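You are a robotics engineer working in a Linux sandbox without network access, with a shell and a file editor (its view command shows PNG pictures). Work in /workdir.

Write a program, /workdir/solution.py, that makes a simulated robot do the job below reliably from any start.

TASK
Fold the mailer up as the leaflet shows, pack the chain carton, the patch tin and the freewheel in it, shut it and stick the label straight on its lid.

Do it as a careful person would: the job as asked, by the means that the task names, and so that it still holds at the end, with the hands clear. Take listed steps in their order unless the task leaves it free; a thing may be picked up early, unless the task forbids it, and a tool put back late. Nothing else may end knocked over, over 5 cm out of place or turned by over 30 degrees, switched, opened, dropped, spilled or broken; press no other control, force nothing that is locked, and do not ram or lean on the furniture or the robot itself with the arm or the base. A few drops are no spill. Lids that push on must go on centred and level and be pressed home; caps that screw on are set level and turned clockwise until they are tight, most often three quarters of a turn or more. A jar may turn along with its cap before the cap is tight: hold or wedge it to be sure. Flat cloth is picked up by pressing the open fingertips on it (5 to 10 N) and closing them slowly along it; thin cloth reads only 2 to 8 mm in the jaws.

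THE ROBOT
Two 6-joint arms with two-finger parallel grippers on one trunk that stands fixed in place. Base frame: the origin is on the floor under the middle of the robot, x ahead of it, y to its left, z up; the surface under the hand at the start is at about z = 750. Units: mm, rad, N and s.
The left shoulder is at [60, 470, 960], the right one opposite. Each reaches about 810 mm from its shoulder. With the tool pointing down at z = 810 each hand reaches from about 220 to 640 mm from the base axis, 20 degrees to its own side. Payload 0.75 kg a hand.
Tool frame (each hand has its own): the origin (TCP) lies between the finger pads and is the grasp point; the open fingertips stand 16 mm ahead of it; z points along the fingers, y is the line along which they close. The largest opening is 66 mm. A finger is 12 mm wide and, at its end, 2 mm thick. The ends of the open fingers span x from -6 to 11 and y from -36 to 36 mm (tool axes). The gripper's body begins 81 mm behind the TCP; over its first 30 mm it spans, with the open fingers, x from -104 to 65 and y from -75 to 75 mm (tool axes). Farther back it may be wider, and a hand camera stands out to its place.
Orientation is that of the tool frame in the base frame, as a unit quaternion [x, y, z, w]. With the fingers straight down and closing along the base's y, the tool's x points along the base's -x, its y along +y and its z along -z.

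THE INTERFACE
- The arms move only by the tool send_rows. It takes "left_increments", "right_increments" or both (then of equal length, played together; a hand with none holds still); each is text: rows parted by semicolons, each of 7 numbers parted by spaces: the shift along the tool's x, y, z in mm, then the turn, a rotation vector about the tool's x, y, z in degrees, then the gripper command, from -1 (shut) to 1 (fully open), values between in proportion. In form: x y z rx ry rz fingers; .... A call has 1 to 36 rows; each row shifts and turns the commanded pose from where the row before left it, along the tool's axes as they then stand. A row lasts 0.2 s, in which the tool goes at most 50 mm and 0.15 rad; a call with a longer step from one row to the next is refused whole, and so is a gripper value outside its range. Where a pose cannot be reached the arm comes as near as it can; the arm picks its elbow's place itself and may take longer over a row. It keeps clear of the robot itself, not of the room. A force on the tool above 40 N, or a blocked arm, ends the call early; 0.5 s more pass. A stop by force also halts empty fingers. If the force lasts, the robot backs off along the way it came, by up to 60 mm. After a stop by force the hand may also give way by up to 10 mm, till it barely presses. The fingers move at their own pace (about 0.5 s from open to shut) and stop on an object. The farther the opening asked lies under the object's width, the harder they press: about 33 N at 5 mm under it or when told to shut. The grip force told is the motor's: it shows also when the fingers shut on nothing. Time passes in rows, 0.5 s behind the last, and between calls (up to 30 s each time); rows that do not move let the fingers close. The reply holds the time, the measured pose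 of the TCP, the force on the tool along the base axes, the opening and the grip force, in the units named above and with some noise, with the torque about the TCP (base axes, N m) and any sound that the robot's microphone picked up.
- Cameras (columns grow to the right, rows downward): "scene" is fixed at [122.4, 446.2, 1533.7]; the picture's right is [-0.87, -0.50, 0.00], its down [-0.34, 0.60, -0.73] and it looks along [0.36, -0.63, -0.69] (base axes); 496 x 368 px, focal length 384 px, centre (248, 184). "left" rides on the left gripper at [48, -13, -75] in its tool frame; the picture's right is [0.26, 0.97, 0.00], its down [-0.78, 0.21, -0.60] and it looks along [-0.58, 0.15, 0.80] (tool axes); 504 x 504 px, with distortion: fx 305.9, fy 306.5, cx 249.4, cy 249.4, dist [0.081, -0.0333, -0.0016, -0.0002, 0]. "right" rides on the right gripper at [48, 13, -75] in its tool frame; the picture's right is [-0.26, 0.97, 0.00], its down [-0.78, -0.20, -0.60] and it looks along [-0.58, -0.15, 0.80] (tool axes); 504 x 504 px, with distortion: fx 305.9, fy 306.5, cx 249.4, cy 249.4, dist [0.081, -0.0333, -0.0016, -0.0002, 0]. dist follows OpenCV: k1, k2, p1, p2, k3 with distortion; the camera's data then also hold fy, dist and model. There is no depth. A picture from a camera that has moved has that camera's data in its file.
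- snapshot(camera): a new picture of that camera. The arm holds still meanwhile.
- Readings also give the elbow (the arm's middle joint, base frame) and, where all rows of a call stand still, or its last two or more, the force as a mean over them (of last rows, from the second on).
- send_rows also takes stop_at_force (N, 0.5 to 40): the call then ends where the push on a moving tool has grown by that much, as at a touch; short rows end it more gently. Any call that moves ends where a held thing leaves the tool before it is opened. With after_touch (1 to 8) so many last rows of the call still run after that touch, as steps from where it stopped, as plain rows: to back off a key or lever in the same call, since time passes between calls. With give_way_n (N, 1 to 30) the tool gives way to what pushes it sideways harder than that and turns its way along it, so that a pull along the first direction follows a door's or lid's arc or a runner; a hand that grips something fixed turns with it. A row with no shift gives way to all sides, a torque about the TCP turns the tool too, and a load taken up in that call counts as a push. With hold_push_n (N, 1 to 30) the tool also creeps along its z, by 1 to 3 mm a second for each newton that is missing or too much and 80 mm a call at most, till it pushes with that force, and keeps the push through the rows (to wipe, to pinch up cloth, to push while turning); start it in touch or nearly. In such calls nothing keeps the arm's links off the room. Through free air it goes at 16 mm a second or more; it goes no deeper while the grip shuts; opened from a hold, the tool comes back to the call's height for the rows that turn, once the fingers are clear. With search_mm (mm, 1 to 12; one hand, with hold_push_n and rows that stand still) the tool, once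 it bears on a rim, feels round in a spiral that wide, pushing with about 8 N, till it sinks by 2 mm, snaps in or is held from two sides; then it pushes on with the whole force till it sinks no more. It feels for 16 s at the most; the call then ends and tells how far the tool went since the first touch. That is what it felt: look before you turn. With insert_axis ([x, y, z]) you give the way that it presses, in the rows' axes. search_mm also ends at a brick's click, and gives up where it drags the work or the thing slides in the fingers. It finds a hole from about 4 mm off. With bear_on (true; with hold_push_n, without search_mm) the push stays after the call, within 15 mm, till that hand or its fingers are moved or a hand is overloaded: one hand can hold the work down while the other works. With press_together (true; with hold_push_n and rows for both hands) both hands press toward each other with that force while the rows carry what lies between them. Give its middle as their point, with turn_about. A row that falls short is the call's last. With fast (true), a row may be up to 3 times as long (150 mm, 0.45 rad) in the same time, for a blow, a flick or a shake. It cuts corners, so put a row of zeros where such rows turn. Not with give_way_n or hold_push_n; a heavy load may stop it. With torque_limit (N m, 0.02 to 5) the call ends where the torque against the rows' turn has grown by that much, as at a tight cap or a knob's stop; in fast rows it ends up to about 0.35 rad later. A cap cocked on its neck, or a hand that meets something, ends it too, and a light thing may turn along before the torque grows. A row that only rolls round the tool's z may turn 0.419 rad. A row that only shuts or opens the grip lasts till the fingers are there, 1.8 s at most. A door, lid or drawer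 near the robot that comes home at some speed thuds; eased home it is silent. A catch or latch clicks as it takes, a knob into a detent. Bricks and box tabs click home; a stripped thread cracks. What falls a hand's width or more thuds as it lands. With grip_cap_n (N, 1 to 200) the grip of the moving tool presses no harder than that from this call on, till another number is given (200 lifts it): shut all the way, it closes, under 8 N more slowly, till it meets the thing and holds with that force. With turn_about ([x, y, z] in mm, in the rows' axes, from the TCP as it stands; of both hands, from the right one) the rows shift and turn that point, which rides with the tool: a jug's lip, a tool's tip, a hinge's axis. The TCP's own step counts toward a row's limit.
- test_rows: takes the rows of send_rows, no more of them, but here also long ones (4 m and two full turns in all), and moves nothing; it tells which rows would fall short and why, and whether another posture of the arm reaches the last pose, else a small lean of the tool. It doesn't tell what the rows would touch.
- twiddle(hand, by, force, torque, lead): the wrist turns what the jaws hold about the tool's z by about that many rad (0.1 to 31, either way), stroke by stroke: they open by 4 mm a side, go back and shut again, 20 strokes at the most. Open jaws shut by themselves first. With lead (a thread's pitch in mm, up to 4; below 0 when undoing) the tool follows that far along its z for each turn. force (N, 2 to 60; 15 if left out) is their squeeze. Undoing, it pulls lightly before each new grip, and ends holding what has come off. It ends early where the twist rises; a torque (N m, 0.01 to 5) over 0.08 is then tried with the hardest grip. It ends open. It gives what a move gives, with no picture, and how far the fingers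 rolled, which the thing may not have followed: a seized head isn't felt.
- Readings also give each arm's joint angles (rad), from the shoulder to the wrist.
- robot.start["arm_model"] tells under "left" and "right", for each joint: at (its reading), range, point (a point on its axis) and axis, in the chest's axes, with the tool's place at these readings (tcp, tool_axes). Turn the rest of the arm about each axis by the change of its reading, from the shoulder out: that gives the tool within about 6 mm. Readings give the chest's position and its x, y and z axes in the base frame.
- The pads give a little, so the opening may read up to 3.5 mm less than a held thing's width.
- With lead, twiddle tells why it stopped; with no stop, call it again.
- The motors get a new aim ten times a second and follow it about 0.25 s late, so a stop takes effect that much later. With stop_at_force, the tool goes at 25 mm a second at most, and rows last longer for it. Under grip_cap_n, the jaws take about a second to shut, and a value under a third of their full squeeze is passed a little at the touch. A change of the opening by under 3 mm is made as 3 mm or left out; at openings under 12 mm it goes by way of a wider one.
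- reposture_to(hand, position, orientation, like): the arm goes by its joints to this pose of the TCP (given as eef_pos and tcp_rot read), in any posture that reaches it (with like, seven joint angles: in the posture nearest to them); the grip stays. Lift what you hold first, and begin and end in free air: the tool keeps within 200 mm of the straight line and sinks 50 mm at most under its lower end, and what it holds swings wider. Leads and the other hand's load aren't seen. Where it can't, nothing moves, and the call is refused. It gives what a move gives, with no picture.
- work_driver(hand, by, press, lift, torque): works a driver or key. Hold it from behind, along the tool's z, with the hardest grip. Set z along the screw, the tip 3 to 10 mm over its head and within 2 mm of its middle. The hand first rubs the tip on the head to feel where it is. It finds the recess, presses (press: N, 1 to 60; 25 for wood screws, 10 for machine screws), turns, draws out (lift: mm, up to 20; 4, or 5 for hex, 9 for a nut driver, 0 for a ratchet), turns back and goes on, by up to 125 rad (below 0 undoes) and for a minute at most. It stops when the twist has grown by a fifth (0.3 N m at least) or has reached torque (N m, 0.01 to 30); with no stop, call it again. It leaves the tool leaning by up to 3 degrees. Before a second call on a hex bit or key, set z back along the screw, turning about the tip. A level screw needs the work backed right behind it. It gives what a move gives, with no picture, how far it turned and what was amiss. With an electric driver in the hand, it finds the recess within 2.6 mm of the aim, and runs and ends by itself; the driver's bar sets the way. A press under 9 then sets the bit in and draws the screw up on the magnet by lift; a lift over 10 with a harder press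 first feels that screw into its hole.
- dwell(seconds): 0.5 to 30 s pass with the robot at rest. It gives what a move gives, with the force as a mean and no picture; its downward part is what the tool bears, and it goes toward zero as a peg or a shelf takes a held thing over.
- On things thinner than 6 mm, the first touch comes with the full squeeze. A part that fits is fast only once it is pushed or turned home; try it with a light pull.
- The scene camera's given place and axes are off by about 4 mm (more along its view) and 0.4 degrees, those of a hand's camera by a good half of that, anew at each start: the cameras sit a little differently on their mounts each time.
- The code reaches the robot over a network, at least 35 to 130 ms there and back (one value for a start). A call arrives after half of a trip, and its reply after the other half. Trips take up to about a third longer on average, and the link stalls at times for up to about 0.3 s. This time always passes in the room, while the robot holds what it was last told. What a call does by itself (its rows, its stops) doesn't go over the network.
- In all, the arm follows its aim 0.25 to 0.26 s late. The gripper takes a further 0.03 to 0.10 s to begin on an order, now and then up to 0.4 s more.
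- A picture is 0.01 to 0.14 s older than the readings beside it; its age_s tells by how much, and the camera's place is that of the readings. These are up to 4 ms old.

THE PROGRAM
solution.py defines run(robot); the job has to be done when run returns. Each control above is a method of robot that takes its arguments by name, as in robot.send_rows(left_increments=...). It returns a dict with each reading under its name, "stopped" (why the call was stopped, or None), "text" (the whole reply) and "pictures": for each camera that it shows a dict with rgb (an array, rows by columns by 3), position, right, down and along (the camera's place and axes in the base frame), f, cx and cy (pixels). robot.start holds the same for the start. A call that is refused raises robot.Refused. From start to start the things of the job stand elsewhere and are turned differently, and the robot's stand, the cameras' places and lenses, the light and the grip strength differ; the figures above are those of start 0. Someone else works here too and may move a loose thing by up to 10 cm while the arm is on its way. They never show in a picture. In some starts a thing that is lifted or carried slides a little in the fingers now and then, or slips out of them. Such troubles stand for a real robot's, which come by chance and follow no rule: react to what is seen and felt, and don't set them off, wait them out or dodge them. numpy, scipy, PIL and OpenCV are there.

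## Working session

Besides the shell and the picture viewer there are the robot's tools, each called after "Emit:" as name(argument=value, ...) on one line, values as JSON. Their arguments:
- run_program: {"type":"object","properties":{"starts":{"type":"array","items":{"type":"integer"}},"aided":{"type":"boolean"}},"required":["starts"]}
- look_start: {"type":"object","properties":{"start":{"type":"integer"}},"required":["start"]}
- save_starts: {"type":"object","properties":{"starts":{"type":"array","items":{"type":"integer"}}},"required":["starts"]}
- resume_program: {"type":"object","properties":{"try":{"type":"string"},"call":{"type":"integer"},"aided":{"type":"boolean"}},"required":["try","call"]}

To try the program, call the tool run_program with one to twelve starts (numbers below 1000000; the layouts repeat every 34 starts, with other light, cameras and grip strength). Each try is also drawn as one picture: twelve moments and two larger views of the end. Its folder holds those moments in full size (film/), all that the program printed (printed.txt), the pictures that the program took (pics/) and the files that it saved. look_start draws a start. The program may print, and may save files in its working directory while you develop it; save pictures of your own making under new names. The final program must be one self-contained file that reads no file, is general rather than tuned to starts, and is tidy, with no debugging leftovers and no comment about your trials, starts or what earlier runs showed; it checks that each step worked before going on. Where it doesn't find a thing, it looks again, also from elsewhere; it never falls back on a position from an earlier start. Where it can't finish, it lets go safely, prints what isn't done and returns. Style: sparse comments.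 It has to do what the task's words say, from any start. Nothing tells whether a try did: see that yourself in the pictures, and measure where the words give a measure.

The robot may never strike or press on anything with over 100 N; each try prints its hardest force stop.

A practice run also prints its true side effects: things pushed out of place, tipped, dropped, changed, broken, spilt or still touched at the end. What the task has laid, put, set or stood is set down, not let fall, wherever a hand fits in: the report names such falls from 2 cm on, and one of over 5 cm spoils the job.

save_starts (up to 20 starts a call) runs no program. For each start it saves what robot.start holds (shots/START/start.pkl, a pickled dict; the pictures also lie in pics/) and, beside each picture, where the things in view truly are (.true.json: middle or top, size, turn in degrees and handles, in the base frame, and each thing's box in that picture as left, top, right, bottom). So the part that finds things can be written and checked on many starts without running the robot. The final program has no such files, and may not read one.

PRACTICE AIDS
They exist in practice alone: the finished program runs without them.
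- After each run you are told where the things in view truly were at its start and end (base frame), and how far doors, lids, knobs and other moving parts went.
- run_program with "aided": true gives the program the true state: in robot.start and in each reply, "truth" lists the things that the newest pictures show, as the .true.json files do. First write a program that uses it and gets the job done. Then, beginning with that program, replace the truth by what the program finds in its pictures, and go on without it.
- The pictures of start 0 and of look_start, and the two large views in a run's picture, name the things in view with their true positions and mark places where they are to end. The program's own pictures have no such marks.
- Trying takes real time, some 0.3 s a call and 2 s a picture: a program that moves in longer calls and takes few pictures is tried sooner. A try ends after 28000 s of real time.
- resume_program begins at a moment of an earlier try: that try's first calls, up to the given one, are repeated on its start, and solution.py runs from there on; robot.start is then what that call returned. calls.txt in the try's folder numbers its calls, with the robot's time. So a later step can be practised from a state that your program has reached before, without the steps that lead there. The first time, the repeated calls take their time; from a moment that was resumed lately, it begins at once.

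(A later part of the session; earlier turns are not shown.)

```bash
cd /workdir && cat src/e_eye.py | cut -c1-220
```

```text
def grid(xs, ys):
    return np.stack(np.meshgrid(xs, ys), -1).astype(float)


def round_rectangle(length, width, *offsets):
    """Pairs of points along a rectangle, each offset outwards from it."""
    pairs = []
    for n, half in ((vec(1, 0), (length / 2, width / 2)), (vec(0, 1), (width / 2, length / 2))):
        for t in np.linspace(5 - half[1], half[1] - 5, int(half[1] / 3)):
            pairs += [[s * (n * (half[0] + d) + n[::-1] * t) for d in pair] for s in (-1, 1) for pair in offsets]
    return np.array(pairs)


def round_circle(*radii):
    return np.array([[r * vec(cosd(a), sind(a)) for r in pair] for a in range(0, 360, 10) for pair in radii])


def coloured(channel, least):
    def mask(logs):
        found = (logs[..., channel] - logs[..., 0] > least) & (logs.argmax(2) == channel)
        return cv2.morphologyEx(found.astype(np.uint8), cv2.MORPH_CLOSE, np.ones((11, 11), np.uint8))
    return mask


def brass(logs):
    return 2 * logs[..., 0] - logs[..., 2]


def red(logs):
    return logs[..., 0]


# name: turns to try, then for finding and for fitting: what stands out, and pairs of points where it does and doesn't
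PATTERNS = {
    'chain carton': (range(0, 180, 10), coloured(2, .45), round_rectangle(100, 52, (-7, 14)), red, round_rectangle(94, 45, (0, -3), (0, 3))),
    'patch tin': (range(0, 180, 10), coloured(1, .3), round_rectangle(70, 40, (-6, 14)), red, round_rectangle(63, 34, (0, -3), (0, 3))),
    'freewheel': ([0], brass, round_circle((21, 28.5), (21, 27)), brass, round_circle((23, 26.5), (19.5, 16))),
    'label': (range(-80, 91, 10), lambda logs: logs[..., 2], round_rectangle(85, 60, (-4, 6)), red, round_rectangle(85, 60, (-1.5, 1.5)))}


def match(view, image, pairs, plane, reach, turns, step):
    """How well a pattern fits at best in a plane (origin, axes), and its own origin and axes there."""
    k, m = int(reach / step), int(np.linalg.norm(pairs, axis=2).max() / step) + 1
    axis, size, (origin, R) = np.arange(-k - m, k + m + 1) * step, 2 * k + 1, plane
    flat = view.flatten(image, origin + grid(axis, axis) @ R[:, :2].T)
    best = -np.inf, None
    for turn in turns:
        score = np.zeros((size, size), np.float32)
        for (i, j), (a, b) in np.round(pairs @ rot(EZ, turn)[:2, :2].T / step).astype(int) + m:
            score += np.nan_to_num(np.clip(flat[j:j + size, i:i + size] - flat[b:b + size, a:a + size], -1, 1))
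        j, i = np.unravel_index(cv2.GaussianBlur(score, (0, 0), 1).argmax(), score.shape)
        if score[j, i] / len(pairs) > best[0]:
            best = score[j, i] / len(pairs), (origin + R @ vec(i - k, j - k, 0) * step, R @ rot(EZ, turn))
    return best


def find_in_plane(view, name, plane, reach):
    turns, coarse, outline, fine, lines = PATTERNS[name]
    score, plane = match(view, coarse(view.logs), outline, plane, reach, turns, 3)
    if score < .4:
        return 0, plane
    fit, plane = match(view, fine(view.logs), lines, plane, 10, np.arange(-12, 13) if turns[1:] else [0], .7)
    return score + fit, plane


def find_pattern(view, name, z, around, reach):
    """How well a thing whose top is at height z shows in a view, and its place."""
    score, (origin, R) = find_in_plane(view, name, (around((0, 0, z)), around.R), reach)
    return score, Place(*origin[:2], np.arctan2(R[1, 0], R[0, 0]))


def table_top(views, xs, ys, middle):
    """The rows of a grid that show next to no wood, and the points that show white. The middle rows are mostly wood."""
    points = Place(0, 0, 0).flat(grid(xs, ys), 0)
    wood, white, seen = np.zeros((3,) + points.shape[:2], bool)
    for view in views:
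        warmth, blue = (view.flatten(x, points) for x in (view.logs[..., 0] - view.logs[..., 2], view.logs[..., 2]))
        known = ~np.isnan(blue) & middle[:, None] & (xs < 600)
        if known.sum() > 200:
            warmth, blue = warmth - np.median(warmth[known]), blue - np.median(blue[known])
            wood |= (np.abs(warmth) < .2) & (blue > -.4)
            white |= (warmth < -.35) & (blue > .5)
            seen |= ~np.isnan(blue)
    return wood[:, xs < 600].sum(1) < .25 * seen[:, xs < 600].sum(1) + 1, white


def room_back_and_left(views):
    """How far back the table is free behind the working spot, and how far it reaches to the left."""
    xs, ys = np.arange(280, 720, 3), np.arange(-105, 440, 3)
    beyond, white = table_top(views, xs, ys, (ys > 100) & (ys < 280))
    white = cv2.morphologyEx(white.astype(np.uint8), cv2.MORPH_OPEN, np.ones((9, 3), np.uint8))
    return np.append(xs[white[ys < 85].any(0) & (xs > 560)], xs[-1])[0], np.append(ys[beyond & (ys > 260)], ys[-1])[0]


def room_right(view, label):
    """Where the table ends to the right of the label; a wall may stand there."""
    xs, ys = np.arange(220, 720, 3), label.origin[1] + np.arange(90, -300, -3)
    beyond = table_top([view], xs, ys, ys > label.origin[1] - 60)[0]
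    return np.append(ys[beyond & (ys < label.origin[1] - 60)], ys[-1])[0]


FOLD_RANGES = {'front': (0, 104), 'back': (0, 100), 'lid': (-51, 94), 'flap': (-15, 121), 'ear': (-45, 130),
               'outer': (0, 91), 'top': (0, 100), 'inner': (0, 100), 'wing': (-15, 130)}


class Edges:
    """Scores how well an outline in the room lies on the edges in a view."""

    def __init__(self, view, blur=1.0):
        self.pic, self.pose = view.pic, view.pose
        blue, warmth = view.logs[..., 2], view.logs[..., 0] - view.logs[..., 2]
        hand = ((warmth < .2) & (blue < np.log(105))).astype(np.uint8)
        hand = cv2.dilate(cv2.morphologyEx(hand, cv2.MORPH_OPEN, np.ones((7, 7), np.uint8)), np.ones((7, 7), np.uint8))
        self.usable = (view.free * (1 - hand)).astype(np.float32)
        self.slopes = np.dstack([g for x in (blue, 1.5 * warmth) for g in np.gradient(cv2.GaussianBlur(x, (0, 0), blur))]) * blur ** .7

    def score(self, points, along):
        """For arrays (candidate, point, xyz), the score of each point."""
        px = project(self.pic, points, self.pose)
        t = project(self.pic, points + along, self.pose) - px
        t /= np.linalg.norm(t, axis=-1, keepdims=True) + 1e-9
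        g = sample(self.slopes, px)
        across = np.hypot(g[..., 0] * t[..., 0] - g[..., 1] * t[..., 1], g[..., 2] * t[..., 0] - g[..., 3] * t[..., 1])
        lengthwise = np.hypot(g[..., 0] * t[..., 1] + g[..., 1] * t[..., 0], g[..., 2] * t[..., 1] + g[..., 3] * t[..., 0])
        return (across / (across + 2 * lengthwise + .03) - .25) * sample(self.usable, px)


def fit_place(edges, place, folds, names, reach, turn, step):
    """The mailer's best place within a reach and a turn of the given one, and the mean score of the edges in view."""
    k = int(reach / step)
    shifts = np.c_[grid(*[np.arange(-k, k + 1) * step] * 2).reshape(-1, 2), np.zeros((2 * k + 1) ** 2)]
    outlines = []
    for e in edges:
        points, along, seen = visible_edges(e.pose[0], place, folds, names)
        outlines.append((e, points[seen] - place.origin, along[seen]))
    best = -np.inf, place, 0
    for a in np.arange(-int(turn / step * 2), int(turn / step * 2) + 1) * step / 2:
        R = rot(EZ, a).T
        scores = np.hstack([e.score(place.origin + shifts[:, None] + points @ R, along @ R) for e, points, along in outlines])
        i = scores.sum(1).argmax()
        if scores[i].sum() > best[0]:
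            best = scores[i].sum(), Place(*(place.xyt + [*shifts[i, :2], np.radians(a)])), scores[i].sum() / ((scores[i] != 0).sum() + 10)
    return best[1:]


def outline_score(edges, place, folds):
    """How much of the mailer's outline shows in the views; lines that fall together in a picture count once."""
    total = 0
    for e in edges:
        points, along, seen = visible_edges(e.pose[0], place, folds, PANELS)
        points, along = np.vstack([(points + along * d)[seen] for d in (-2, 0, 2)]), np.vstack([along[seen]] * 3)
        _, cell, count = np.unique(project(e.pic, points, e.pose) // 3 @ [1, 20000], return_inverse=True, return_counts=True)
        total += (e.score(points[None], along)[0] / count[cell]).sum()
    return total


def track(views, place, folds, loose, reach):
    """Fit the mailer's place and its loose folds, starting from what is expected; also gives how well the whole fits."""
    coarse, rough, fine = ([Edges(view, blur) for view in views] for blur in (4, 2, 1))
    firm = [name for name in PANELS if not any(name in carried_by(other) for other in loose)]
    if reach > 12:
        place = fit_place(coarse, place, folds, firm, reach, 30, 6)[0]
    place = fit_place(rough, place, folds, firm, 12, 6, 3)[0]
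    place = fit_place(fine, place, folds, firm, 3, 1.5, 1)[0]
    found = dict(folds)
    for edges in (rough, rough, fine):
        for name in filter(loose.__contains__, PANELS):
            angles = found[name] + np.arange(-3, 4) if edges is fine else np.arange(*FOLD_RANGES[name.split()[-1]], 3)
            found[name] = max(angles, key=lambda a: outline_score(edges, place, {**found, name: a}) - min(abs(a - folds[name]) / 5, 4))
    place, score = fit_place(fine, place, found, PANELS, 2, 1, .5)
    return place, found, score
```

```bash
cd /workdir && cat src/f_fold.py
```

```text
HAND = {-1: 'left', 1: 'right'}
FRONT, BACK = -1, 1
PARK = .35, 0, 1.7, 0, 1.45, .35
FIRST_VIEWS = {
    'left': ((.79, .12, 1.96, .93, 1.02, .01), (.78, .78, .78, .32, 1.78, -.96), (1.14, .32, 1.78, -1.17, .69, -.86), (1.14, .51, 1.28, .17, 1.23, 1.03)),
    'right': ((.03, -.11, 2.16, .83, 1.47, .01), (1.17, .47, 1.31, -.73, 1.7, -.91), (1.18, .59, .99, 0, 1.37, 1.77), (.05, 0, 2.17, 1.24, .71, 1.88))}
CLOSE_VIEWS = ((.15, .33, 2.05, 1.28, .89, 2.06), (.81, .79, .95, .11, 1.36, 2.78), (1.43, .33, 1.72, -.66, .69, 2.82),
               (1.42, .43, 1.68, -.86, 1.61, -.43), (.55, .63, 1.69, 1.15, 1.1, -.43))
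STAND_BY, SECOND_VIEW = (.28, .24, 1.89, .67, 1.34, -1.15), (.59, -.12, 1.96, .72, 1.21, 0)


class Folder(Bot):
    """Strokes on the mailer. Side s is 1 for the right and -1 for the left; u counts outwards on that side."""

    def __init__(self, robot):
        super().__init__(robot)
        self.box, self.folds, self.rolled = None, dict.fromkeys(PANELS, 0.0), {1: False, -1: False}

    def at(self, s, u, v, z):
        return self.box((s * u, v, z))

    def towards(self, s, u, v, z):
        return self.box.R @ vec(s * u, v, z)

    def tool(self, s, out, back, roll):
        """Fingers down and closing along u, rolled about the vertical, the wrist leaning outwards and backwards."""
        return self.box.R @ expm(np.radians(vec(-back, s * out, 0))) @ rot(EZ, s * roll) @ frame(-EZ, -EX)

    def finger(self, s, u, v, z, R, opening, which=1):
        """The hand's pose that puts the tip of its outer (1) or inner (-1) finger at a point."""
        across = R[:, 1] * np.sign(R[:, 1] @ self.towards(s, which, 0, 0))
        return self.at(s, u, v, z) - across * opening / 2, R, opening

    def do(self, s, way, speed=5, rest=0, cap=None):
        self.move(speed, rest=rest, options=cap and {'grip_cap_n': cap}, **{HAND[s]: way})

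    def reach(self, s, pose, height, avoid=None):
        self.hop(height, avoid, **{HAND[s]: pose})

    def stand_by(self, *sides, height=150):
        self.hop(height, **{HAND[s]: (*self.arms[HAND[s]].true(vec(*STAND_BY))[:2], 66) for s in sides})

    def sense(self, *sides, height=150, loose=()):
        """Look where the mailer is and how far its loose parts stand up. What is unexpected gets a look from elsewhere."""
        loose = [*loose] + [name for name, is_loose in (
            ('back', self.folds['back'] and not self.rolled[1]), ('lid', self.folds['back']),
            ('flap', self.folds['back'] and self.folds['lid'] < 80)) if is_loose]
        self.stand_by(*sides, height=height)
        views = [self.look(HAND[s]) for s in sides]
        place, folds, score = track(views, self.box, self.folds, loose, 12)
        if score < .14 or any(abs(folds[name] - self.folds[name]) > 15 for name in loose):
            self.swing(**{HAND[s]: [SECOND_VIEW] for s in sides})
            views += [self.look(HAND[s]) for s in sides]
            self.swing(**{HAND[s]: [STAND_BY] for s in sides})
            place, folds, score = track(views, self.box, self.folds, loose, 12)
        if score < .14:
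            place, folds, score = max((place, folds, score), track(views, self.box, self.folds, loose, 114), key=lambda fit: fit[2])
        self.score, self.views = score, len(views)
        if score < .09:
            raise Failed('the mailer is not to be seen')
        self.box, self.folds = place, folds

    def check(self, name, least, *sides, height=150, also=()):
        self.sense(*sides, height=height, loose=(name, *also))
        if self.folds[name] < least:
            raise Failed('the %s has sprung back' % name)

    def check_pinch(self, s):
        if not 1.2 < self.arms[HAND[s]].width < 14:
            raise Failed('the card is not between the fingers')

    def leaning(self, s, p):
        """Fingers pointing away from the shoulder as far as it takes to reach a point on the table."""
        out = (p - self.arms[HAND[s]].points[0]) * [1, 1, 0]
        tilt = np.interp(np.linalg.norm(out), (540, 620, 700), (12, 28, 47))
        return frame(unit(out) * sind(tilt) - EZ * cosd(tilt), np.cross(EZ, out))

    def from_shoulder(self, s, p):
        return np.linalg.norm(p[..., :2] - self.arms[HAND[s]].points[0, :2], axis=-1)

    def hold(self, s, u, v, lean, z=5, push=15):
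        """Press the card to the table with the shut fingers."""
        p, arm = self.at(s, u, v, z), self.arms[HAND[s]]
        distance = np.linalg.norm(arm.aim[0] - p)
        if distance > 8 or not arm.push.any():
            self.reach(s, (p + 12 * EZ, self.tool(s, *lean), 0), 25 if distance < 90 else 150 if self.folds['right outer'] else 110)
            self.do(s, [(p,), (None, None, None, -push * EZ)], 8)

    def pry(self, s, u, v, radius, lift, roll, lean):
        """Lift an edge off the table: the outer finger closes on it with a light, steady push and rises."""
        def pose(z, out=0):
            R = self.tool(s, 8.5 + lean * max(z, 0) / lift, 0, roll)
            return self.finger(s, u + out - radius + np.sqrt(radius ** 2 - z ** 2), v, z + level, R, 58)[:2]

        arm, inwards, level = self.arms[HAND[s]], self.towards(s, -1, 0, 0), 0
        self.do(s, [(*pose(8, 8), 58, 0 * EZ), pose(-1, 8), (None, None, None, -4 * EZ)], 6)
        level = max(arm.pose[0][2] - arm.aim[0][2] - 3, 0)
        self.do(s, [(*pose(-1), 0, 4 * inwards - 3 * EZ)], 3, rest=4, cap=4)
        self.note('closed')
        self.do(s, [(None, None, None, 4 * inwards)] + [pose(z) for z in (0, 1, 2, 3, 4, 5.5, 7, 9, *range(11, lift + 1, 3))], 5)
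        self.note('pried')

    def stand_up(self, s, u, v, radius, lift, roll, grip):
        """Stand a flat panel upright by its outer edge and pinch it."""
        def beside(z):
            return self.finger(s, u + 8, v, z, self.tool(s, 8.5, 0, roll), 58)

        self.reach(s, beside(12), 80)
        self.pry(s, u, v, radius, lift, roll, 0)
        for attempt in range(3):
            self.do(s, [(*beside(lift - 3), 0 * EZ)], 8)
            self.pry(s, u, v, radius, lift, roll, 9)
            self.do(s, [(*self.finger(s, u - .58 * radius, v, lift, self.tool(s, 16, 0, roll), 40)[:2], None, 0 * EZ), grip], 4, rest=4)
            self.note('stood')
            if self.arms[HAND[s]].width < 25:
                self.do(s, [(None, None, 9), (None,), (None, None, 0)], rest=4, cap=200)
                if self.arms[HAND[s]].width > 1.2:
                    return
            self.do(s, [(self.at(s, u - 25, v, 75), None, 58), beside(70)], 15)
        raise Failed('the card does not come up')

    def stand_ear(self, s, end, lean):
        R = self.tool(s, 0, lean, 180)
        grip, ear = self.on_ear(s, end, 0, 90, R), self.folds[HAND[s] + (' back ear' if end == BACK else ' front ear')]
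        if ear < 55:
            return self.stand_up(s, 142.5, end * 84, 52, 23, 165, grip)
        p = self.on_ear(s, end, 0, ear, R)[0]
        self.reach(s, (p + 45 * EZ, R, 50), 90)
        self.do(s, [(p,), (*grip, 0)], 8, rest=4)
        self.check_pinch(s)

    def fold_back_ear(self, s):
        self.hold(-s, 0, 82, (30, 13, -115))
        self.stand_ear(s, BACK, 0)
        self.hold(-s, 47, 20, (32, -1, -119))
        tips = (93, 32, 2), (80, 30, 5), (66, 22, 8), (57, 14, 8), (54, 8, 8)
        way = [self.finger(s, u, 84, z, self.tool(s, out, 0, 180), 36) for u, z, out in tips]
        self.do(s, way + [(None, None, None, -6 * EZ)], 7)
        self.wait(6)
        self.note('pressed')
        self.do(s, [(*way[3], 0 * EZ), way[2], way[1], self.finger(s, 110, 84, 45, self.tool(s, 0, 0, 180), 66)], 15)
        self.folds[HAND[s] + ' back ear'] = 102
        self.check(HAND[s] + ' back ear', 82, 1, -1, height=100)

    def on_ear(self, s, end, wall, ear, R, r=26, l=41):
        """The hand's place for a pinch r from the wall's crease and l from the ear's."""
        n = l * sind(ear)
        p = self.at(s, 90 + l * cosd(ear), end * (56.5 + r * cosd(wall) - n * sind(wall)), 1.3 + r * sind(wall) + n * cosd(wall))
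        return p + 5 * R[:, 2], R

    def raise_front(self):
        """Swing the front wall up by its pinched ear, which a downward push holds past halfway, and open the ear again."""
        self.hold(1, 20, -76, (35, 12, -112))
        self.stand_ear(-1, FRONT, -20)
        self.hold(1, 30, -25, (35, 10, -125))
        way = []
        for wall in range(10, 91, 10):
            R = self.tool(-1, 0, np.interp(wall, (0, 45, 60, 90), (-20, 25, 25, 0)), 180)
            up, inwards = np.interp(wall, (10, 25, 40, 60, 90), (2, 1, -2, -8, -10)), np.interp(wall, (10, 40, 60, 90), (1, 4, 3, 0))
            way.append((*self.on_ear(-1, FRONT, wall, 90, R), 0, self.towards(-1, 0, inwards, up)))
        self.do(-1, way, 5)
        self.note('raise')
        self.do(-1, [(*self.on_ear(-1, FRONT, 90, ear, self.tool(-1, 0, 0, ear + 90)), 0, -9 * max(sind(ear), 0) * EZ)
                     for ear in range(75, -46, -15)], 8)
        self.wait(2)
        self.do(-1, [(None, None, 50)], rest=2)
        self.folds.update({'front': 50, 'left front ear': -8})
        self.check('front', 33, 1, -1, height=120, also=['left front ear'])

    def overfold_front(self):
        """Card springs back, so the wall is held well past upright for a while."""
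        def pose(wall, off=0):
            if wall < 90:
                v, z = -63 * cosd(wall) - np.interp(wall, (55, 90), (20, 3)), 63 * sind(wall) - 26
            else:
                v, z = -43 * cosd(wall) - 3 * sind(wall), 1.3 + 43 * sind(wall) - 3 * cosd(wall)
            return self.at(-1, -9, v - 56.5 - off, z), self.tool(-1, *(np.interp(wall, (60, 90), x) for x in ((16, 31), (19, 12))), -89), 0

        self.hold(1, 32, 24, (25, 8, -112))
        start = np.clip(self.folds['front'], 44, 70)
        self.reach(-1, pose(start, 16), 100)
        self.do(-1, [(*pose(a), self.towards(-1, 0, sind(a), cosd(a)) * a / 30) for a in np.linspace(start, 156, 9)], 6)
        self.wait(15)
        self.note('over')
        self.do(-1, [(*pose(a), 0 * EZ) for a in np.linspace(156, 70, 6)[1:]], 10)
        self.folds.update({'front': 90, 'left front ear': -12, 'right front ear': -24})
        self.check('front', 80, 1, -1, height=120, also=['left front ear', 'right front ear'])

    def fold_front_ear(self, s):
        name = HAND[s] + ' front ear'
        self.hold(-s, 66, 23, (31, 7, -82))
        poses = [self.on_ear(s, FRONT, 89, ear, self.tool(s, 0, 0, max(ear, -12) - 90), 38, 38) for ear in np.linspace(self.folds[name], 163, 12)]
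        self.reach(s, (*poses[0], 46), 90)
        self.do(s, [(None, None, 0)], rest=4)
        self.check_pinch(s)
        self.do(s, poses[1:], 8)
        self.wait(10)
        self.note('ear over')
        self.do(s, [self.on_ear(s, FRONT, 89, ear, self.tool(s, 0, 0, ear - 90), 38, 38) for ear in (148, 133, 118, 104)] + [(None, None, 36)], 12, rest=1)
        self.folds[name] = 92
        self.check(name, 72, 1, -1, height=120, also=['front', HAND[-s] + ' front ear'])

    def about_back(self, pose, angle):
        crease, Q = self.at(1, 0, 56.5, 1.3), rot(self.box.R[:, 0], angle)
        return crease + Q @ (pose[0] - crease), Q @ pose[1]

    def raise_back(self):
        """Turn the back wall up by its left ear. The wrist has room for some 45 degrees at a time, so it takes new grips.
        Gives the pose that holds the wall firmly upright."""
        wall = min(self.folds['back'], 85)
        for i, (ear, r) in enumerate(((76, 39), (76, 37), (88, 33))[np.searchsorted((12, 22), wall):]):
            R = rot(self.towards(-1, 0, -1, 0), 90 - ear) @ self.tool(-1, 0, min(15 + wall, 60), 180)
            p, R = grip = self.about_back((self.on_ear(-1, BACK, 0, ear, R, r, 39)[0], R), wall)
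            p, turn = p + self.towards(-1, -1, 0, 0) * 39 * sind(self.folds['left back ear'] - ear) / 2, min(47, 87 - wall)
            if not i:
                self.reach(-1, (p - 25 * R[:, 2], R, 44), 80 + wall)
            self.do(-1, [(p, R, 44, 0 * EZ), (*grip, 0)], 8, rest=4)
            self.note('pinched')
            self.check_pinch(-1)
            self.do(-1, [(*self.about_back(grip, a), 0, -3 * EZ) for a in np.linspace(0, turn, 7)[1:]], 5, rest=1)
            self.note('turned')
            if ear < 80:
                self.wait(8)
                self.do(-1, [(*self.about_back(grip, 35), 0, 0 * EZ), (None, None, 44)], 8, rest=2)
                wall = self.folds['back'] = (wall + 34) / 2
                self.folds['left back ear'] = 84
                self.note('free')
        R = self.about_back(grip, min(turn, np.interp(self.box.origin[0], (325, 350), (34, 47))))[1]
        self.do(-1, [(self.about_back(grip, 91 - wall)[0], R, None, -16 * EZ)], 4, rest=2)
        self.note('stop')
        firm = (*self.arms['left'].aim, None, -18 * EZ)
        self.do(-1, [(*self.about_back(self.arms['left'].pose, -5), None, -8 * EZ)], rest=2)
        self.folds['back'] = 86
        self.note('eased')
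        return firm

    def lift_side(self, s):
        """Kink a side so that its edge stays off the table, then get a finger under it and swing it up."""
        def tip(angle, r, out, back=0):
            return self.finger(s, 93.3 + r * cosd(angle), -15, r * sind(angle), self.tool(s, out, back, 0), 58)

        if self.rolled[-s]:
            self.steady_by_side(-s)
        else:
            self.hold(-s, 66, 23, (31, 7, -82))
        self.reach(s, tip(5, 139, 8.5), 80 + 2 * self.folds[HAND[s] + ' outer'])
        self.pry(s, 224.3, -15, 66, 38, 0, 0)
        self.do(s, [(*tip(15, 136, 10), 0 * EZ), tip(6, 138, 24), tip(0, 134, 28)], 7, cap=200)
        self.note('side')
        way = [tip(*x) for x in ((0, 123, 28), (10, 122, 30), (25, 120, 32), (45, 112, 32), (52, 85, 32, -5),
                                 (60, 60, 30, -12), (80, 58, 22, -21), (99, 58, 16, -24))]
        self.do(s, way, 5)
        self.note('side')
        self.wait(4)
        self.do(s, way[-2:-5:-1] + [tip(42, 145, 34), (self.at(s, 195, -20, 150), None, 66)], 12)
        self.folds.update({HAND[s] + ' outer': 48, HAND[s] + ' top': 3, HAND[s] + ' inner': 5})
        self.check(HAND[s] + ' outer', 34, *[s] if self.rolled[-s] else [s, -s])

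    def inner_finger(self, s, tips):
        return [self.finger(s, u, -2, z, self.tool(s, out, -12, 180), w, -1) for u, z, out, w in tips]

    def upright_side(self, s):
        way = self.inner_finger(s, [(u, z, 10, 56) for u, z in ((218, 50), (194, 70), (168, 93), (141, 106), (116, 104), (104, 90))])
        self.reach(s, way[0], 150)
        self.do(s, way[1:], 7)
        self.note('upright')

    def curl_side(self, s, angles):
        """Bend the wall's top over, pushing close to its crease, or the weaker crease beyond would give instead."""
        way = [(*self.inner_finger(s, [(93.3 - 17 * sind(a), 64.3 + 17 * cosd(a), 12, 56)])[0], self.towards(s, -cosd(a), 0, -sind(a)) * 7)
               for a in angles]
        self.do(s, way, 3)
        self.note('curl')

    def roll_side(self, s):
        way = self.inner_finger(s, [(71, 52, 10, 56), (63, 40, 6, 54), (62, 28, 3, 50), (66, 18, 0, 40)])
        self.do(s, [(*way[0], -4 * EZ), (*way[1], 0 * EZ)], 4)
        self.wait(6)
        self.note('curl')
        self.do(s, way[2:], 6)
        self.do(s, [(self.at(s, u, -4, z), None, w) for u, z, w in ((84, 17, 30), (85, 18, 22), (87, 19, 14))], 1.2, rest=2)
        self.note('squeezed')

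    def shove(self, s, force):
        """A firm push down, which may well end in a stop by force."""
        with suppress(Failed):
            self.do(s, [(None, None, None, -force * EZ)], rest=3)
        self.note('push')

    def click_tabs(self, s):
        """Pinch the rolled wall at its foot and slide down to start the tabs, then press them home from above."""
        R = self.tool(s, 0, -12, 180)
        for force in (33, 36, 38):
            for z in (14, 10):
                self.do(s, [(None, None, 24, 0 * EZ), (None,), (self.at(s, 88, -4, z), R), (None, None, 0)], rest=5)
                self.note('low')
            self.shove(s, force)
            self.do(s, [(None, None, None, 0 * EZ), (None, None, 24), (None,), (self.at(s, 89, -4, 80),), (None, None, 0), (None,), (None,)], 12)
            self.do(s, [(self.at(s, 88, -4, 68),)], 4)
            self.shove(s, force - 2)
            self.do(s, [(None, None, None, 0 * EZ), (self.at(s, 89, -4, 80),), (None, None, 24), (None,)], 12)
            if self.clicks > 1:
                self.rolled[s] = True
                self.folds.update({'front': 90, 'back': 90, HAND[s] + ' outer': 90, HAND[s] + ' top': 86, HAND[s] + ' inner': 94,
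                                   HAND[s] + ' front ear': 90, HAND[s] + ' back ear': 90})
                return
        raise Failed('the tabs do not click')

    def hold_side(self, s, height=150, push=8):
        self.reach(s, (self.at(s, 90, -30, 80), self.tool(s, 0, -15, 180), 30), height)
        self.do(s, [(self.at(s, 90, -20, 38),), (None, None, 0), (None,), (None,), (None,), (None, None, None, -push * EZ)], 12)
        self.check_pinch(s)

    def steady_by_side(self, s):
        if self.arms[HAND[s]].opening:
            self.hold_side(s)
            self.sense(-s)

    def free_side(self, s):
        self.do(s, [(None, None, None, 0 * EZ), (None, None, 30), (None,), (self.at(s, 90, -32, 85),)], 12)

    def roll_right_side(self):
        """The back wall has to be held up till the rolled side locks its ear."""
        if self.rolled[1]:
            return
        held = self.folds['back'] < 50
        if held:
            self.hold(1, 45, 4, (15, -15, 177))
        firm = self.raise_back()
        if held:
            self.do(1, [(None, None, None, 0 * EZ), (self.at(1, 52, -4, 50),), (self.at(1, 100, -20, 135),)], 15)
        self.check('back', 72, 1, also=['right outer'])
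        self.upright_side(1)
        self.do(-1, [firm], rest=2)
        self.curl_side(1, (-12, 15, 35, 55))
        self.do(-1, [(*self.about_back(firm, -2), None, -12 * EZ)], rest=1)
        self.curl_side(1, (75, 95))
        self.roll_side(1)
        self.click_tabs(1)
        self.hold_side(1, 80)
        self.do(-1, [(None, None, None, 0 * EZ), (None, None, 30)], rest=3)
        p, R = self.arms['left'].aim
        self.do(-1, [(p - 50 * R[:, 2],), (self.at(-1, 130, -25, 100),)], 15)
        self.sense(-1)

    def roll_left_side(self):
        if self.rolled[-1]:
            return
        self.steady_by_side(1)
        self.upright_side(-1)
        self.curl_side(-1, (-12, 15, 35, 55, 75, 95))
        self.roll_side(-1)
        self.click_tabs(-1)
        self.sense(-1)

    def wait(self, seconds):
        self.update(self.robot.dwell(seconds=seconds))

    def note(self, tag):
        pass
```

```bash
cd /workdir && cat src/g_lid.py src/h_pack.py
```

```text
class Closer(Folder):
    def on_panel(self, s, panel, u, v, n, folds):
        """A point n off a panel's inside, given on the flat blank, and the panel's axes."""
        t, R = panel_frames(self.box, {**self.folds, **folds})[panel]
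        return t + R @ vec(s * u, v, CARD / 2 + n), R

    def side_grip(self, s, panel, u, v, flip, folds, n=0):
        """Fingers from the side, closing across a panel. The right hand dips, so that it passes over the label feeder."""
        p, R = self.on_panel(s, panel, u, v, n, folds)
        dip = np.clip(36 * R[2, 1], 0, 18) * (s == 1)
        return p, R @ frame(-s * EX * cosd(dip) - EY * sind(dip), s * flip * EZ)

    def on_flap(self, s, **folds):
        return self.side_grip(s, 'flap', 66, 264, -1, folds)

    def pinch(self, s, grip, opening):
        p, R = grip
        self.reach(s, (p - 90 * R[:, 2], R, opening), 150)
        self.do(s, [(p - 25 * R[:, 2],)], 20)
        self.do(s, [(p,), (None, None, 0)], 10, rest=4)
        self.note('pinch')
        self.check_pinch(s)

    def let_go(self, s, opening):
        p, R = self.arms[HAND[s]].aim
        self.do(s, [(None, None, opening, 0 * EZ), (None,), (None,), (p - 25 * R[:, 2],)], 10)
        self.do(s, [(p - 90 * R[:, 2],)], 25)

    def stages(self, **folds):
        count = int(max(abs(a - self.folds[name]) for name, a in folds.items()) / 8) + 1
        stages = [{name: self.folds[name] + (a - self.folds[name]) * (i + 1) / count for name, a in folds.items()} for i in range(count)]
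        self.folds.update(folds)
        return stages

    def guide_flap(self, s, **folds):
        self.do(s, [self.on_flap(s, **x) for x in self.stages(**folds)], 10, rest=1)
        self.note('guide')

    def bend_lid_back(self):
        """Make room over the tray for packing."""
        def grip(**folds):
            return self.side_grip(-1, 'lid', 120, 190, 1, folds)

        self.steady_by_side(1)
        self.pinch(-1, grip(), 40)
        self.do(-1, [grip(**x) for x in self.stages(lid=-62)], 10)
        self.wait(6)
        self.do(-1, [grip(**x) for x in self.stages(lid=-30)], 10)
        self.let_go(-1, 30)
        self.free_side(1)
        self.sense(1, -1)
        if self.folds['lid'] > -12:
            raise Failed('the lid has sprung back')

    def behind_wing(self, s, angle, **folds):
        """The front finger's tip is on the outside of the wing."""
        u, n = 82 + 40 * cosd(angle) + 2 * sind(angle), 40 * sind(angle) - 2 * cosd(angle)
        R = self.side_grip(s, 'lid', 0, 0, 1, {'lid': -3})[1]
        return self.on_panel(s, 'lid', u, 187, n, folds)[0] - s * R[:, 1] * 31, R, 62

    def turn_wing(self, s, top):
        p, R, opening = self.behind_wing(s, -28)
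        self.reach(s, (p - 60 * R[:, 2], R, opening), 150)
        self.do(s, [(p,)] + [self.behind_wing(s, a) for a in np.linspace(-10, top, 10)], 8, rest=1)
        self.note('wing')

    def crease_wing(self, s):
        self.turn_wing(s, 125)
        self.do(s, [(*self.side_grip(s, 'lid', 45, 187, 1, {}, n), w) for n, w in ((7, 38), (6, 16))], 4, rest=3)
        self.note('wing')
        self.wait(12)
        self.do(s, [self.behind_wing(s, 125), self.behind_wing(s, 95)], 10)
        self.let_go(s, 62)
        self.folds[HAND[s] + ' wing'] = 96
        self.check(HAND[s] + ' wing', 78, s)

    def enter_wings(self):
        self.turn_wing(1, 100)
        self.folds['right wing'] = 100
        stages = self.stages(lid=36, flap=80)
        self.move(5, rest=1, left=[self.on_flap(-1, **x) for x in stages], right=[self.behind_wing(1, 100, **x) for x in stages])
        self.note('wings in')
        self.let_go(1, 62)
        self.folds.update({'left wing': 89, 'right wing': 89})
        self.check('right wing', 68, 1)

    def astride(self, **folds):
        """One fingertip on the lid and one on the flap, so that closing them bends the flap in."""
        a, b = (self.on_panel(1, panel, -12, v, -CARD / 2, folds)[0] for panel, v in (('lid', 195), ('flap', 266)))
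        return (a + b) / 2, frame(np.cross(self.box.R[:, 0], b - a), b - a), np.linalg.norm(b - a)

    def on_lid(self, **folds):
        R = self.tool(1, 0, -8, 90)
        return self.on_panel(1, 'lid', -12, 195, -CARD / 2, folds)[0] + R[:, 1] * 30, R, 60

    def tuck(self):
        self.guide_flap(-1, lid=50, flap=98)
        p, R, opening = self.astride(flap=92)
        self.reach(1, (p - 50 * R[:, 2], R, 66), 200)
        self.do(1, [(p,), (None, None, opening)], 8, rest=2)
        self.note('astride')
        self.let_go(-1, 9)
        self.note('free')
        self.back_stop()
        self.do(1, [(*self.astride(**x), self.towards(1, 0, 3, 0)) for x in self.stages(lid=51, flap=120)], 3, rest=3)
        self.note('tuck')
        self.do(1, [self.astride(**x) for x in self.stages(lid=68)], 4, rest=1)
        self.note('tuck')
        self.folds['lid'] = 78
        self.do(1, [(*self.on_lid(), -3 * EZ)], 4, rest=1)
        self.note('tuck')

    def back_stop(self):
        """The left fingers stand behind the box, so that pushing on the flap doesn't slide it away."""
        self.reach(-1, (self.at(-1, 130, 90, 50), self.tool(-1, 36, 16, 94), 0), 100)
        self.do(-1, [(self.at(-1, 12, 90, 47),)], 20)
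        self.do(-1, [(self.at(-1, 12, 64, 47), None, None, self.towards(1, 0, -3, 0))], 5, rest=1)
        self.note('free')

    def shut(self):
        if self.folds['lid'] < 72:
            self.pinch(1, self.on_flap(1), 40)
            self.guide_flap(1, lid=8, flap=50)
            self.sense(-1)
            self.crease_wing(-1)
            self.pinch(-1, self.on_flap(-1), 24)
            self.let_go(1, 24)
            self.sense(1)
            self.enter_wings()
            self.tuck()
        else:
            self.back_stop()
            p, R, opening = self.on_lid(lid=self.folds['lid'] - 12)
            self.reach(1, (p, R, opening), 150)
        self.do(1, [self.on_lid(**x) for x in self.stages(lid=90, flap=90)] + [(None, None, None, -12 * EZ)], 5, rest=2)
        self.note('shut')
        self.do(-1, [(self.at(-1, 30, 90, 60), None, None, 0 * EZ)], 12)
        self.wait(5)
        self.do(1, [(None, None, None, 0 * EZ), self.on_lid(lid=50)], 10)
        self.check('lid', 85, 1, -1, also=['left wing', 'right wing'])
        if min(self.folds[h + ' wing'] for h in HANDS) < 50:
            raise Failed('a wing of the lid sticks out')


# size; place in the mailer as u, v, z and turn; the grip's offset, height, width and lean
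Item = namedtuple('Item', 'size spot grip')
ITEMS = {
    'patch tin': Item((70, 40, 17), (-32, 4, 0, 90), (0, 2, 40, 12)),
    'freewheel': Item((68, 68, 17), (40, 4, 0, 90), (25, 2, 17, 17)),
    'chain carton': Item((100, 52, 18), (0, -2, 17, 0), (0, 4, 52, 18))}
ITEM_VIEWS = (.58, .18, 1.7, .63, .52, 2.74), (.78, .49, 1.06, .15, 1.89, .42), (.24, .12, 1.47, .46, 1.97, .35)
EASY_REACH = 545
BLANK_POINTS = np.vstack([MARKS, np.argwhere(PANEL_MAP[::20, ::20].T >= 0) * 20 - 310])


def footprint(name, place):
    half = np.array(ITEMS[name].size[:2]) / 2
    points = grid(*(np.linspace(-h, h, 9) for h in half)).reshape(-1, 2)
    if name == 'freewheel':
        points *= np.minimum(1, half[0] / (np.linalg.norm(points, axis=1, keepdims=True) + 1e-9))
    return place.flat(points, 0)


def clearance(name, place, obstacles):
    """How far a thing is from the nearest of some (points, margin)."""
    half, round_off = np.array(ITEMS[name].size[:2]) / 2, 34 * (name == 'freewheel')
    return min(np.linalg.norm(np.maximum(np.abs(place.local(points)[:, :2]) - half + round_off, 0), axis=1).min() - round_off - margin
               for points, margin in obstacles)


class Packer(Closer):
    def __init__(self, robot):
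        super().__init__(robot)
        self.items, self.packed, self.carried, self.left_edge = {}, [], None, None

    def survey(self):
        """Find the things that still lie on the table."""
        self.stand_by(-1, height=190)
        views, wanted = [], [name for name in ITEMS if name not in self.packed]
        for q in ITEM_VIEWS + FIRST_VIEWS['left']:
            self.swing(left=[q])
            views.append(self.look('left'))
            if len(views) >= len(ITEM_VIEWS):
                found = {name: max((find_pattern(v, name, ITEMS[name].size[2], Place(440, 130, 0), 300) for v in views), key=lambda f: f[0])
                         for name in wanted}
                self.items = {name: place for name, (score, place) in found.items() if score > .7}
                if len(self.items) == len(wanted):
                    break
        return views

    def need(self, names):
        if any(name not in self.items for name in names):
            self.survey()
        for name in names:
            if name not in self.items:
                raise Failed('the %s is not to be seen' % name)

    def obstacles(self):
        return np.vstack([outline_points(self.box, self.folds), TRUNK_EDGE])

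    def neighbours(self, name):
        return [(footprint(other, place), 22) for other, place in self.items.items() if other != name]

    def free_place(self, name, obstacles, on_the_way=None):
        """A place in easy reach and off the obstacles. With obstacles on the way, it is one that the thing can slide to."""
        now, best = self.items[name], (-np.inf, None)
        for x, y in grid(np.arange(300, 610, 8), np.arange(60, 380, 8)).reshape(-1, 2):
            out = vec(x, y) - self.arms['left'].points[0, :2]
            radial = np.arctan2(out[1], out[0])
            for yaw in now.xyt[2:] if on_the_way else (0, np.pi / 2, radial):
                place = Place(x, y, yaw)
                points = footprint(name, place)
                reach = EASY_REACH + 45 * (1 if name == 'freewheel' else max(np.cos(2 * (yaw - radial)), 0))
                if np.linalg.norm(out) > reach or points[:, 0].min() < 275 or points[:, 1].max() > min(self.left_edge - 9, 320):
                    continue
                score = np.clip(clearance(name, place, obstacles), -8 if on_the_way else -99, 3) + points[:, 1].min() / 40 + x / 200
                score -= np.linalg.norm(place.origin - now.origin) / (25 if on_the_way else 400)
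                if on_the_way and score > best[0]:
                    score += 3 * min(0, *(clearance(name, Place(*xyt), on_the_way) for xyt in np.linspace(now.xyt, place.xyt, 6)[1:]))
                best = max(best, (score, place), key=lambda b: b[0])
        return best[1]

    def slide(self, name, goal):
        """Draw a thing nearer with the shut fingers on its top."""
        now = self.items[name]
        grip = unit(goal.origin - now.origin) * (17 if name == 'freewheel' else 8) + ITEMS[name].size[2] * EZ
        a, b = now.origin + grip, goal.origin + grip
        self.reach(-1, (a + 25 * EZ, self.leaning(-1, a), 0), 70, self.obstacles())
        self.do(-1, [(a,), (None, None, None, -7 * EZ)], 8)
        self.do(-1, [(p, self.leaning(-1, p)) for p in np.linspace(a, b, 5)[1:]], 10, rest=1)
        self.note('slid')
        self.do(-1, [(None, None, None, 0 * EZ), (b + 40 * EZ,)], 15)
        self.items[name] = goal

    def item_grip(self, name, place, flip, z=0):
        offset, height, _, lean = ITEMS[name].grip
        return place((0, offset, z + height)), place.R @ rot(EY, -lean) @ frame(-EZ, flip * EY)

    def choose_grip(self, name, goal, z):
        """The turns of the thing's and the goal's frames, and the hand's way round, that take the least joint motion."""
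        arm, options = self.arms['left'], []
        turns = np.radians(np.arange(0, 360, 30 if name == 'freewheel' else 180))
        for flip in (1, -1):
            ends = []
            for place, level, tried in ((self.items[name], 0, turns), (goal, z, turns[:1] if z else turns)):
                ends.append([])
                for turn in tried:
                    p, R = self.item_grip(name, Place(*(place.xyt + [0, 0, turn])), flip, level)
                    q = [arm.posture(p + h * EZ, R) for h in (0, 100)]
                    room = min(gap(x, R, self.obstacles()) for x in (p, p + 35 * EZ, p - 70 * R[:, 2]))
                    if q[0] is not None and q[1] is not None and room > 12:
                        ends[-1].append((turn, q[0]))
            options += [(np.abs(q0 - q1).sum() + 3 * abs(q0[3]) + abs(q1[3]), a, b, flip) for a, q0 in ends[0] for b, q1 in ends[1]]
        return min(options)[1:] if options else None

    def take(self, name, turn, flip):
        """Pick a thing up after a close look."""
        top, width = ITEMS[name].size[2], ITEMS[name].grip[2]
        place = Place(*(self.items[name].xyt + [0, 0, turn]))
        p, R = self.item_grip(name, place, flip)
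        self.reach(-1, (p - 70 * R[:, 2], R, 66), 110, self.obstacles())
        score, seen = find_pattern(self.look('left'), name, top, place, 30)
        change = (seen.xyt[2] - place.xyt[2] + np.pi / 2) % np.pi - np.pi / 2
        self.note('close %.2f %s' % (score, (seen.xyt - place.xyt) * [1, 1, 57.3]))
        if score < .7 or abs(change) > .3:
            raise Failed('the %s is no longer where it was' % name)
        p, R = self.item_grip(name, Place(*seen.xyt[:2], place.xyt[2] + change), flip)
        self.go(15, left=[(p + 30 * EZ, R, min(width + 20, 66))])
        self.do(-1, [(p + 6 * EZ,), (p,), (None, None, None, -3 * EZ), (None, None, 0, 0 * EZ)], 8, rest=5)
        self.note('gripped')
        if not self.holds(name) or self.arms['left'].width > width + 5:
            raise Failed('the %s is not in the fingers' % name)
        self.carried = name, p, R
        self.do(-1, [(p + 15 * EZ,)], 8, rest=2)
        self.check_grip(name)

    def holds(self, name):
        return self.arms['left'].width > ITEMS[name].grip[2] - 11

    def check_grip(self, name):
        if not self.holds(name):
            raise Failed('the %s has slipped out' % name)

    def put(self, name, p, rise, highest=99):
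        """Lower a thing step by step till it rests, and let it go."""
        arm = self.arms['left']
        for z in [*np.arange(arm.aim[0][2] - p[2] - 12, 4, -12), 0]:
            self.check_grip(name)
            self.do(-1, [(p + z * EZ,)], 8, rest=1)
            if arm.pose[0][2] - arm.aim[0][2] > 6:
                break
        if arm.pose[0][2] - p[2] > highest:
            raise Failed('the %s does not go in' % name)
        self.do(-1, [(p + z * EZ, None, None, -3 * EZ)], 8, rest=1)
        self.note('down %d' % z)
        self.check_grip(name)
        self.carried = None
        self.do(-1, [(None, None, ITEMS[name].grip[2] + 8, 0 * EZ), (None,), (None,), (p + max(rise, z + 20) * EZ,)], 15)

    def put_back(self):
        """Set what the left hand still carries down where it came from."""
        if self.carried and self.holds(self.carried[0]):
            name, p, R = self.carried
            if self.box.local(self.arms['left'].pose[0])[0] > -170:
                self.go(20, left=[(np.r_[self.arms['left'].pose[0][:2], TABLE + 95], None, 0, 0 * EZ), (self.at(-1, 190, -15, 90),)])
            self.reach(-1, (p + 40 * EZ, R, 0), 40, self.obstacles())
            self.put(name, p, 45)
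        self.carried = None

    def park(self, name, goal):
        grip = self.choose_grip(name, goal, 0)
        self.take(name, grip[0], grip[2])
        p, R = self.item_grip(name, Place(*(goal.xyt + [0, 0, grip[1]])), grip[2])
        self.reach(-1, (p + 42 * EZ, R, 0), 42, self.obstacles())
        self.put(name, p, 45)
        self.items[name] = goal

    def clear_table(self, spot):
        """Take the things out of the room that the folding needs."""
        flat = [(self.box.flat(BLANK_POINTS, 0), 6)]
        needed = flat + [(Place(*(self.box.xyt + spot.xyt) / 2).flat(BLANK_POINTS, 0), 6), (spot.flat(BLANK_POINTS, 0), 12),
                         (spot.flat(vec((-150, 84), (-150, -84), (-232, 0)), 0), 24)]
        for attempt in range(10):
            self.need(ITEMS)
            in_the_way = [name for name, place in self.items.items() if clearance(name, place, needed) < -4]
            if not in_the_way:
                return
            name = min(in_the_way, key=lambda n: self.from_shoulder(-1, self.items[n].origin))
            goal = self.free_place(name, needed + self.neighbours(name))
            if clearance(name, goal, needed + self.neighbours(name)) < -3:
                name = min((n for n in ITEMS if n != name), key=lambda n: footprint(n, self.items[n])[:, 1].min() + 999 * (n in in_the_way))
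                goal = self.free_place(name, needed + self.neighbours(name))
            if self.choose_grip(name, goal, 0):
                self.park(name, goal)
                if in_the_way != [name]:
                    continue
            else:
                others = self.neighbours(name)
                self.slide(name, self.free_place(name, needed + others, flat + others))
            self.survey()
        raise Failed('the table is not cleared')

    def berth(self, name):
        u, v, _, turn = ITEMS[name].spot
        return Place(*self.box((u, v, 0))[:2], self.box.xyt[2] + np.radians(turn))

    def pack(self, name):
        """Carry a thing low to the box, lift it over the wall and set it down inside."""
        if name in self.packed:
            return
        z = ITEMS[name].spot[2] + CARD
        self.need([name])
        grip = self.choose_grip(name, self.berth(name), z)
        if not grip:
            others = self.neighbours(name) + [(self.box.flat(grid(*[np.linspace(-1, 1, 12)] * 2).reshape(-1, 2) * [94, 58], 0), 40)]
            self.slide(name, self.free_place(name, others, others))
            raise Failed('the %s had to be drawn nearer' % name)
        start, end, flip = grip
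        self.take(name, start, flip)
        self.reach(-1, (self.at(-1, 235, -20, 40), self.item_grip(name, Place(*(self.berth(name).xyt + [0, 0, end])), flip)[1], 0), 40, self.obstacles())
        self.check_grip(name)
        self.sense(1)
        p, R = self.item_grip(name, Place(*(self.berth(name).xyt + [0, 0, end])), flip, z)
        self.go(20, left=[(self.at(-1, 190, -15, 85), R), (p + (85 - z) * EZ,)])
        self.note('over')
        self.put(name, p, 85 - z, 42 - z)
        self.packed.append(name)
        del self.items[name]
        self.do(-1, [(self.at(-1, 190, -30, 100),)], 25)
        self.sense(1, -1)
```

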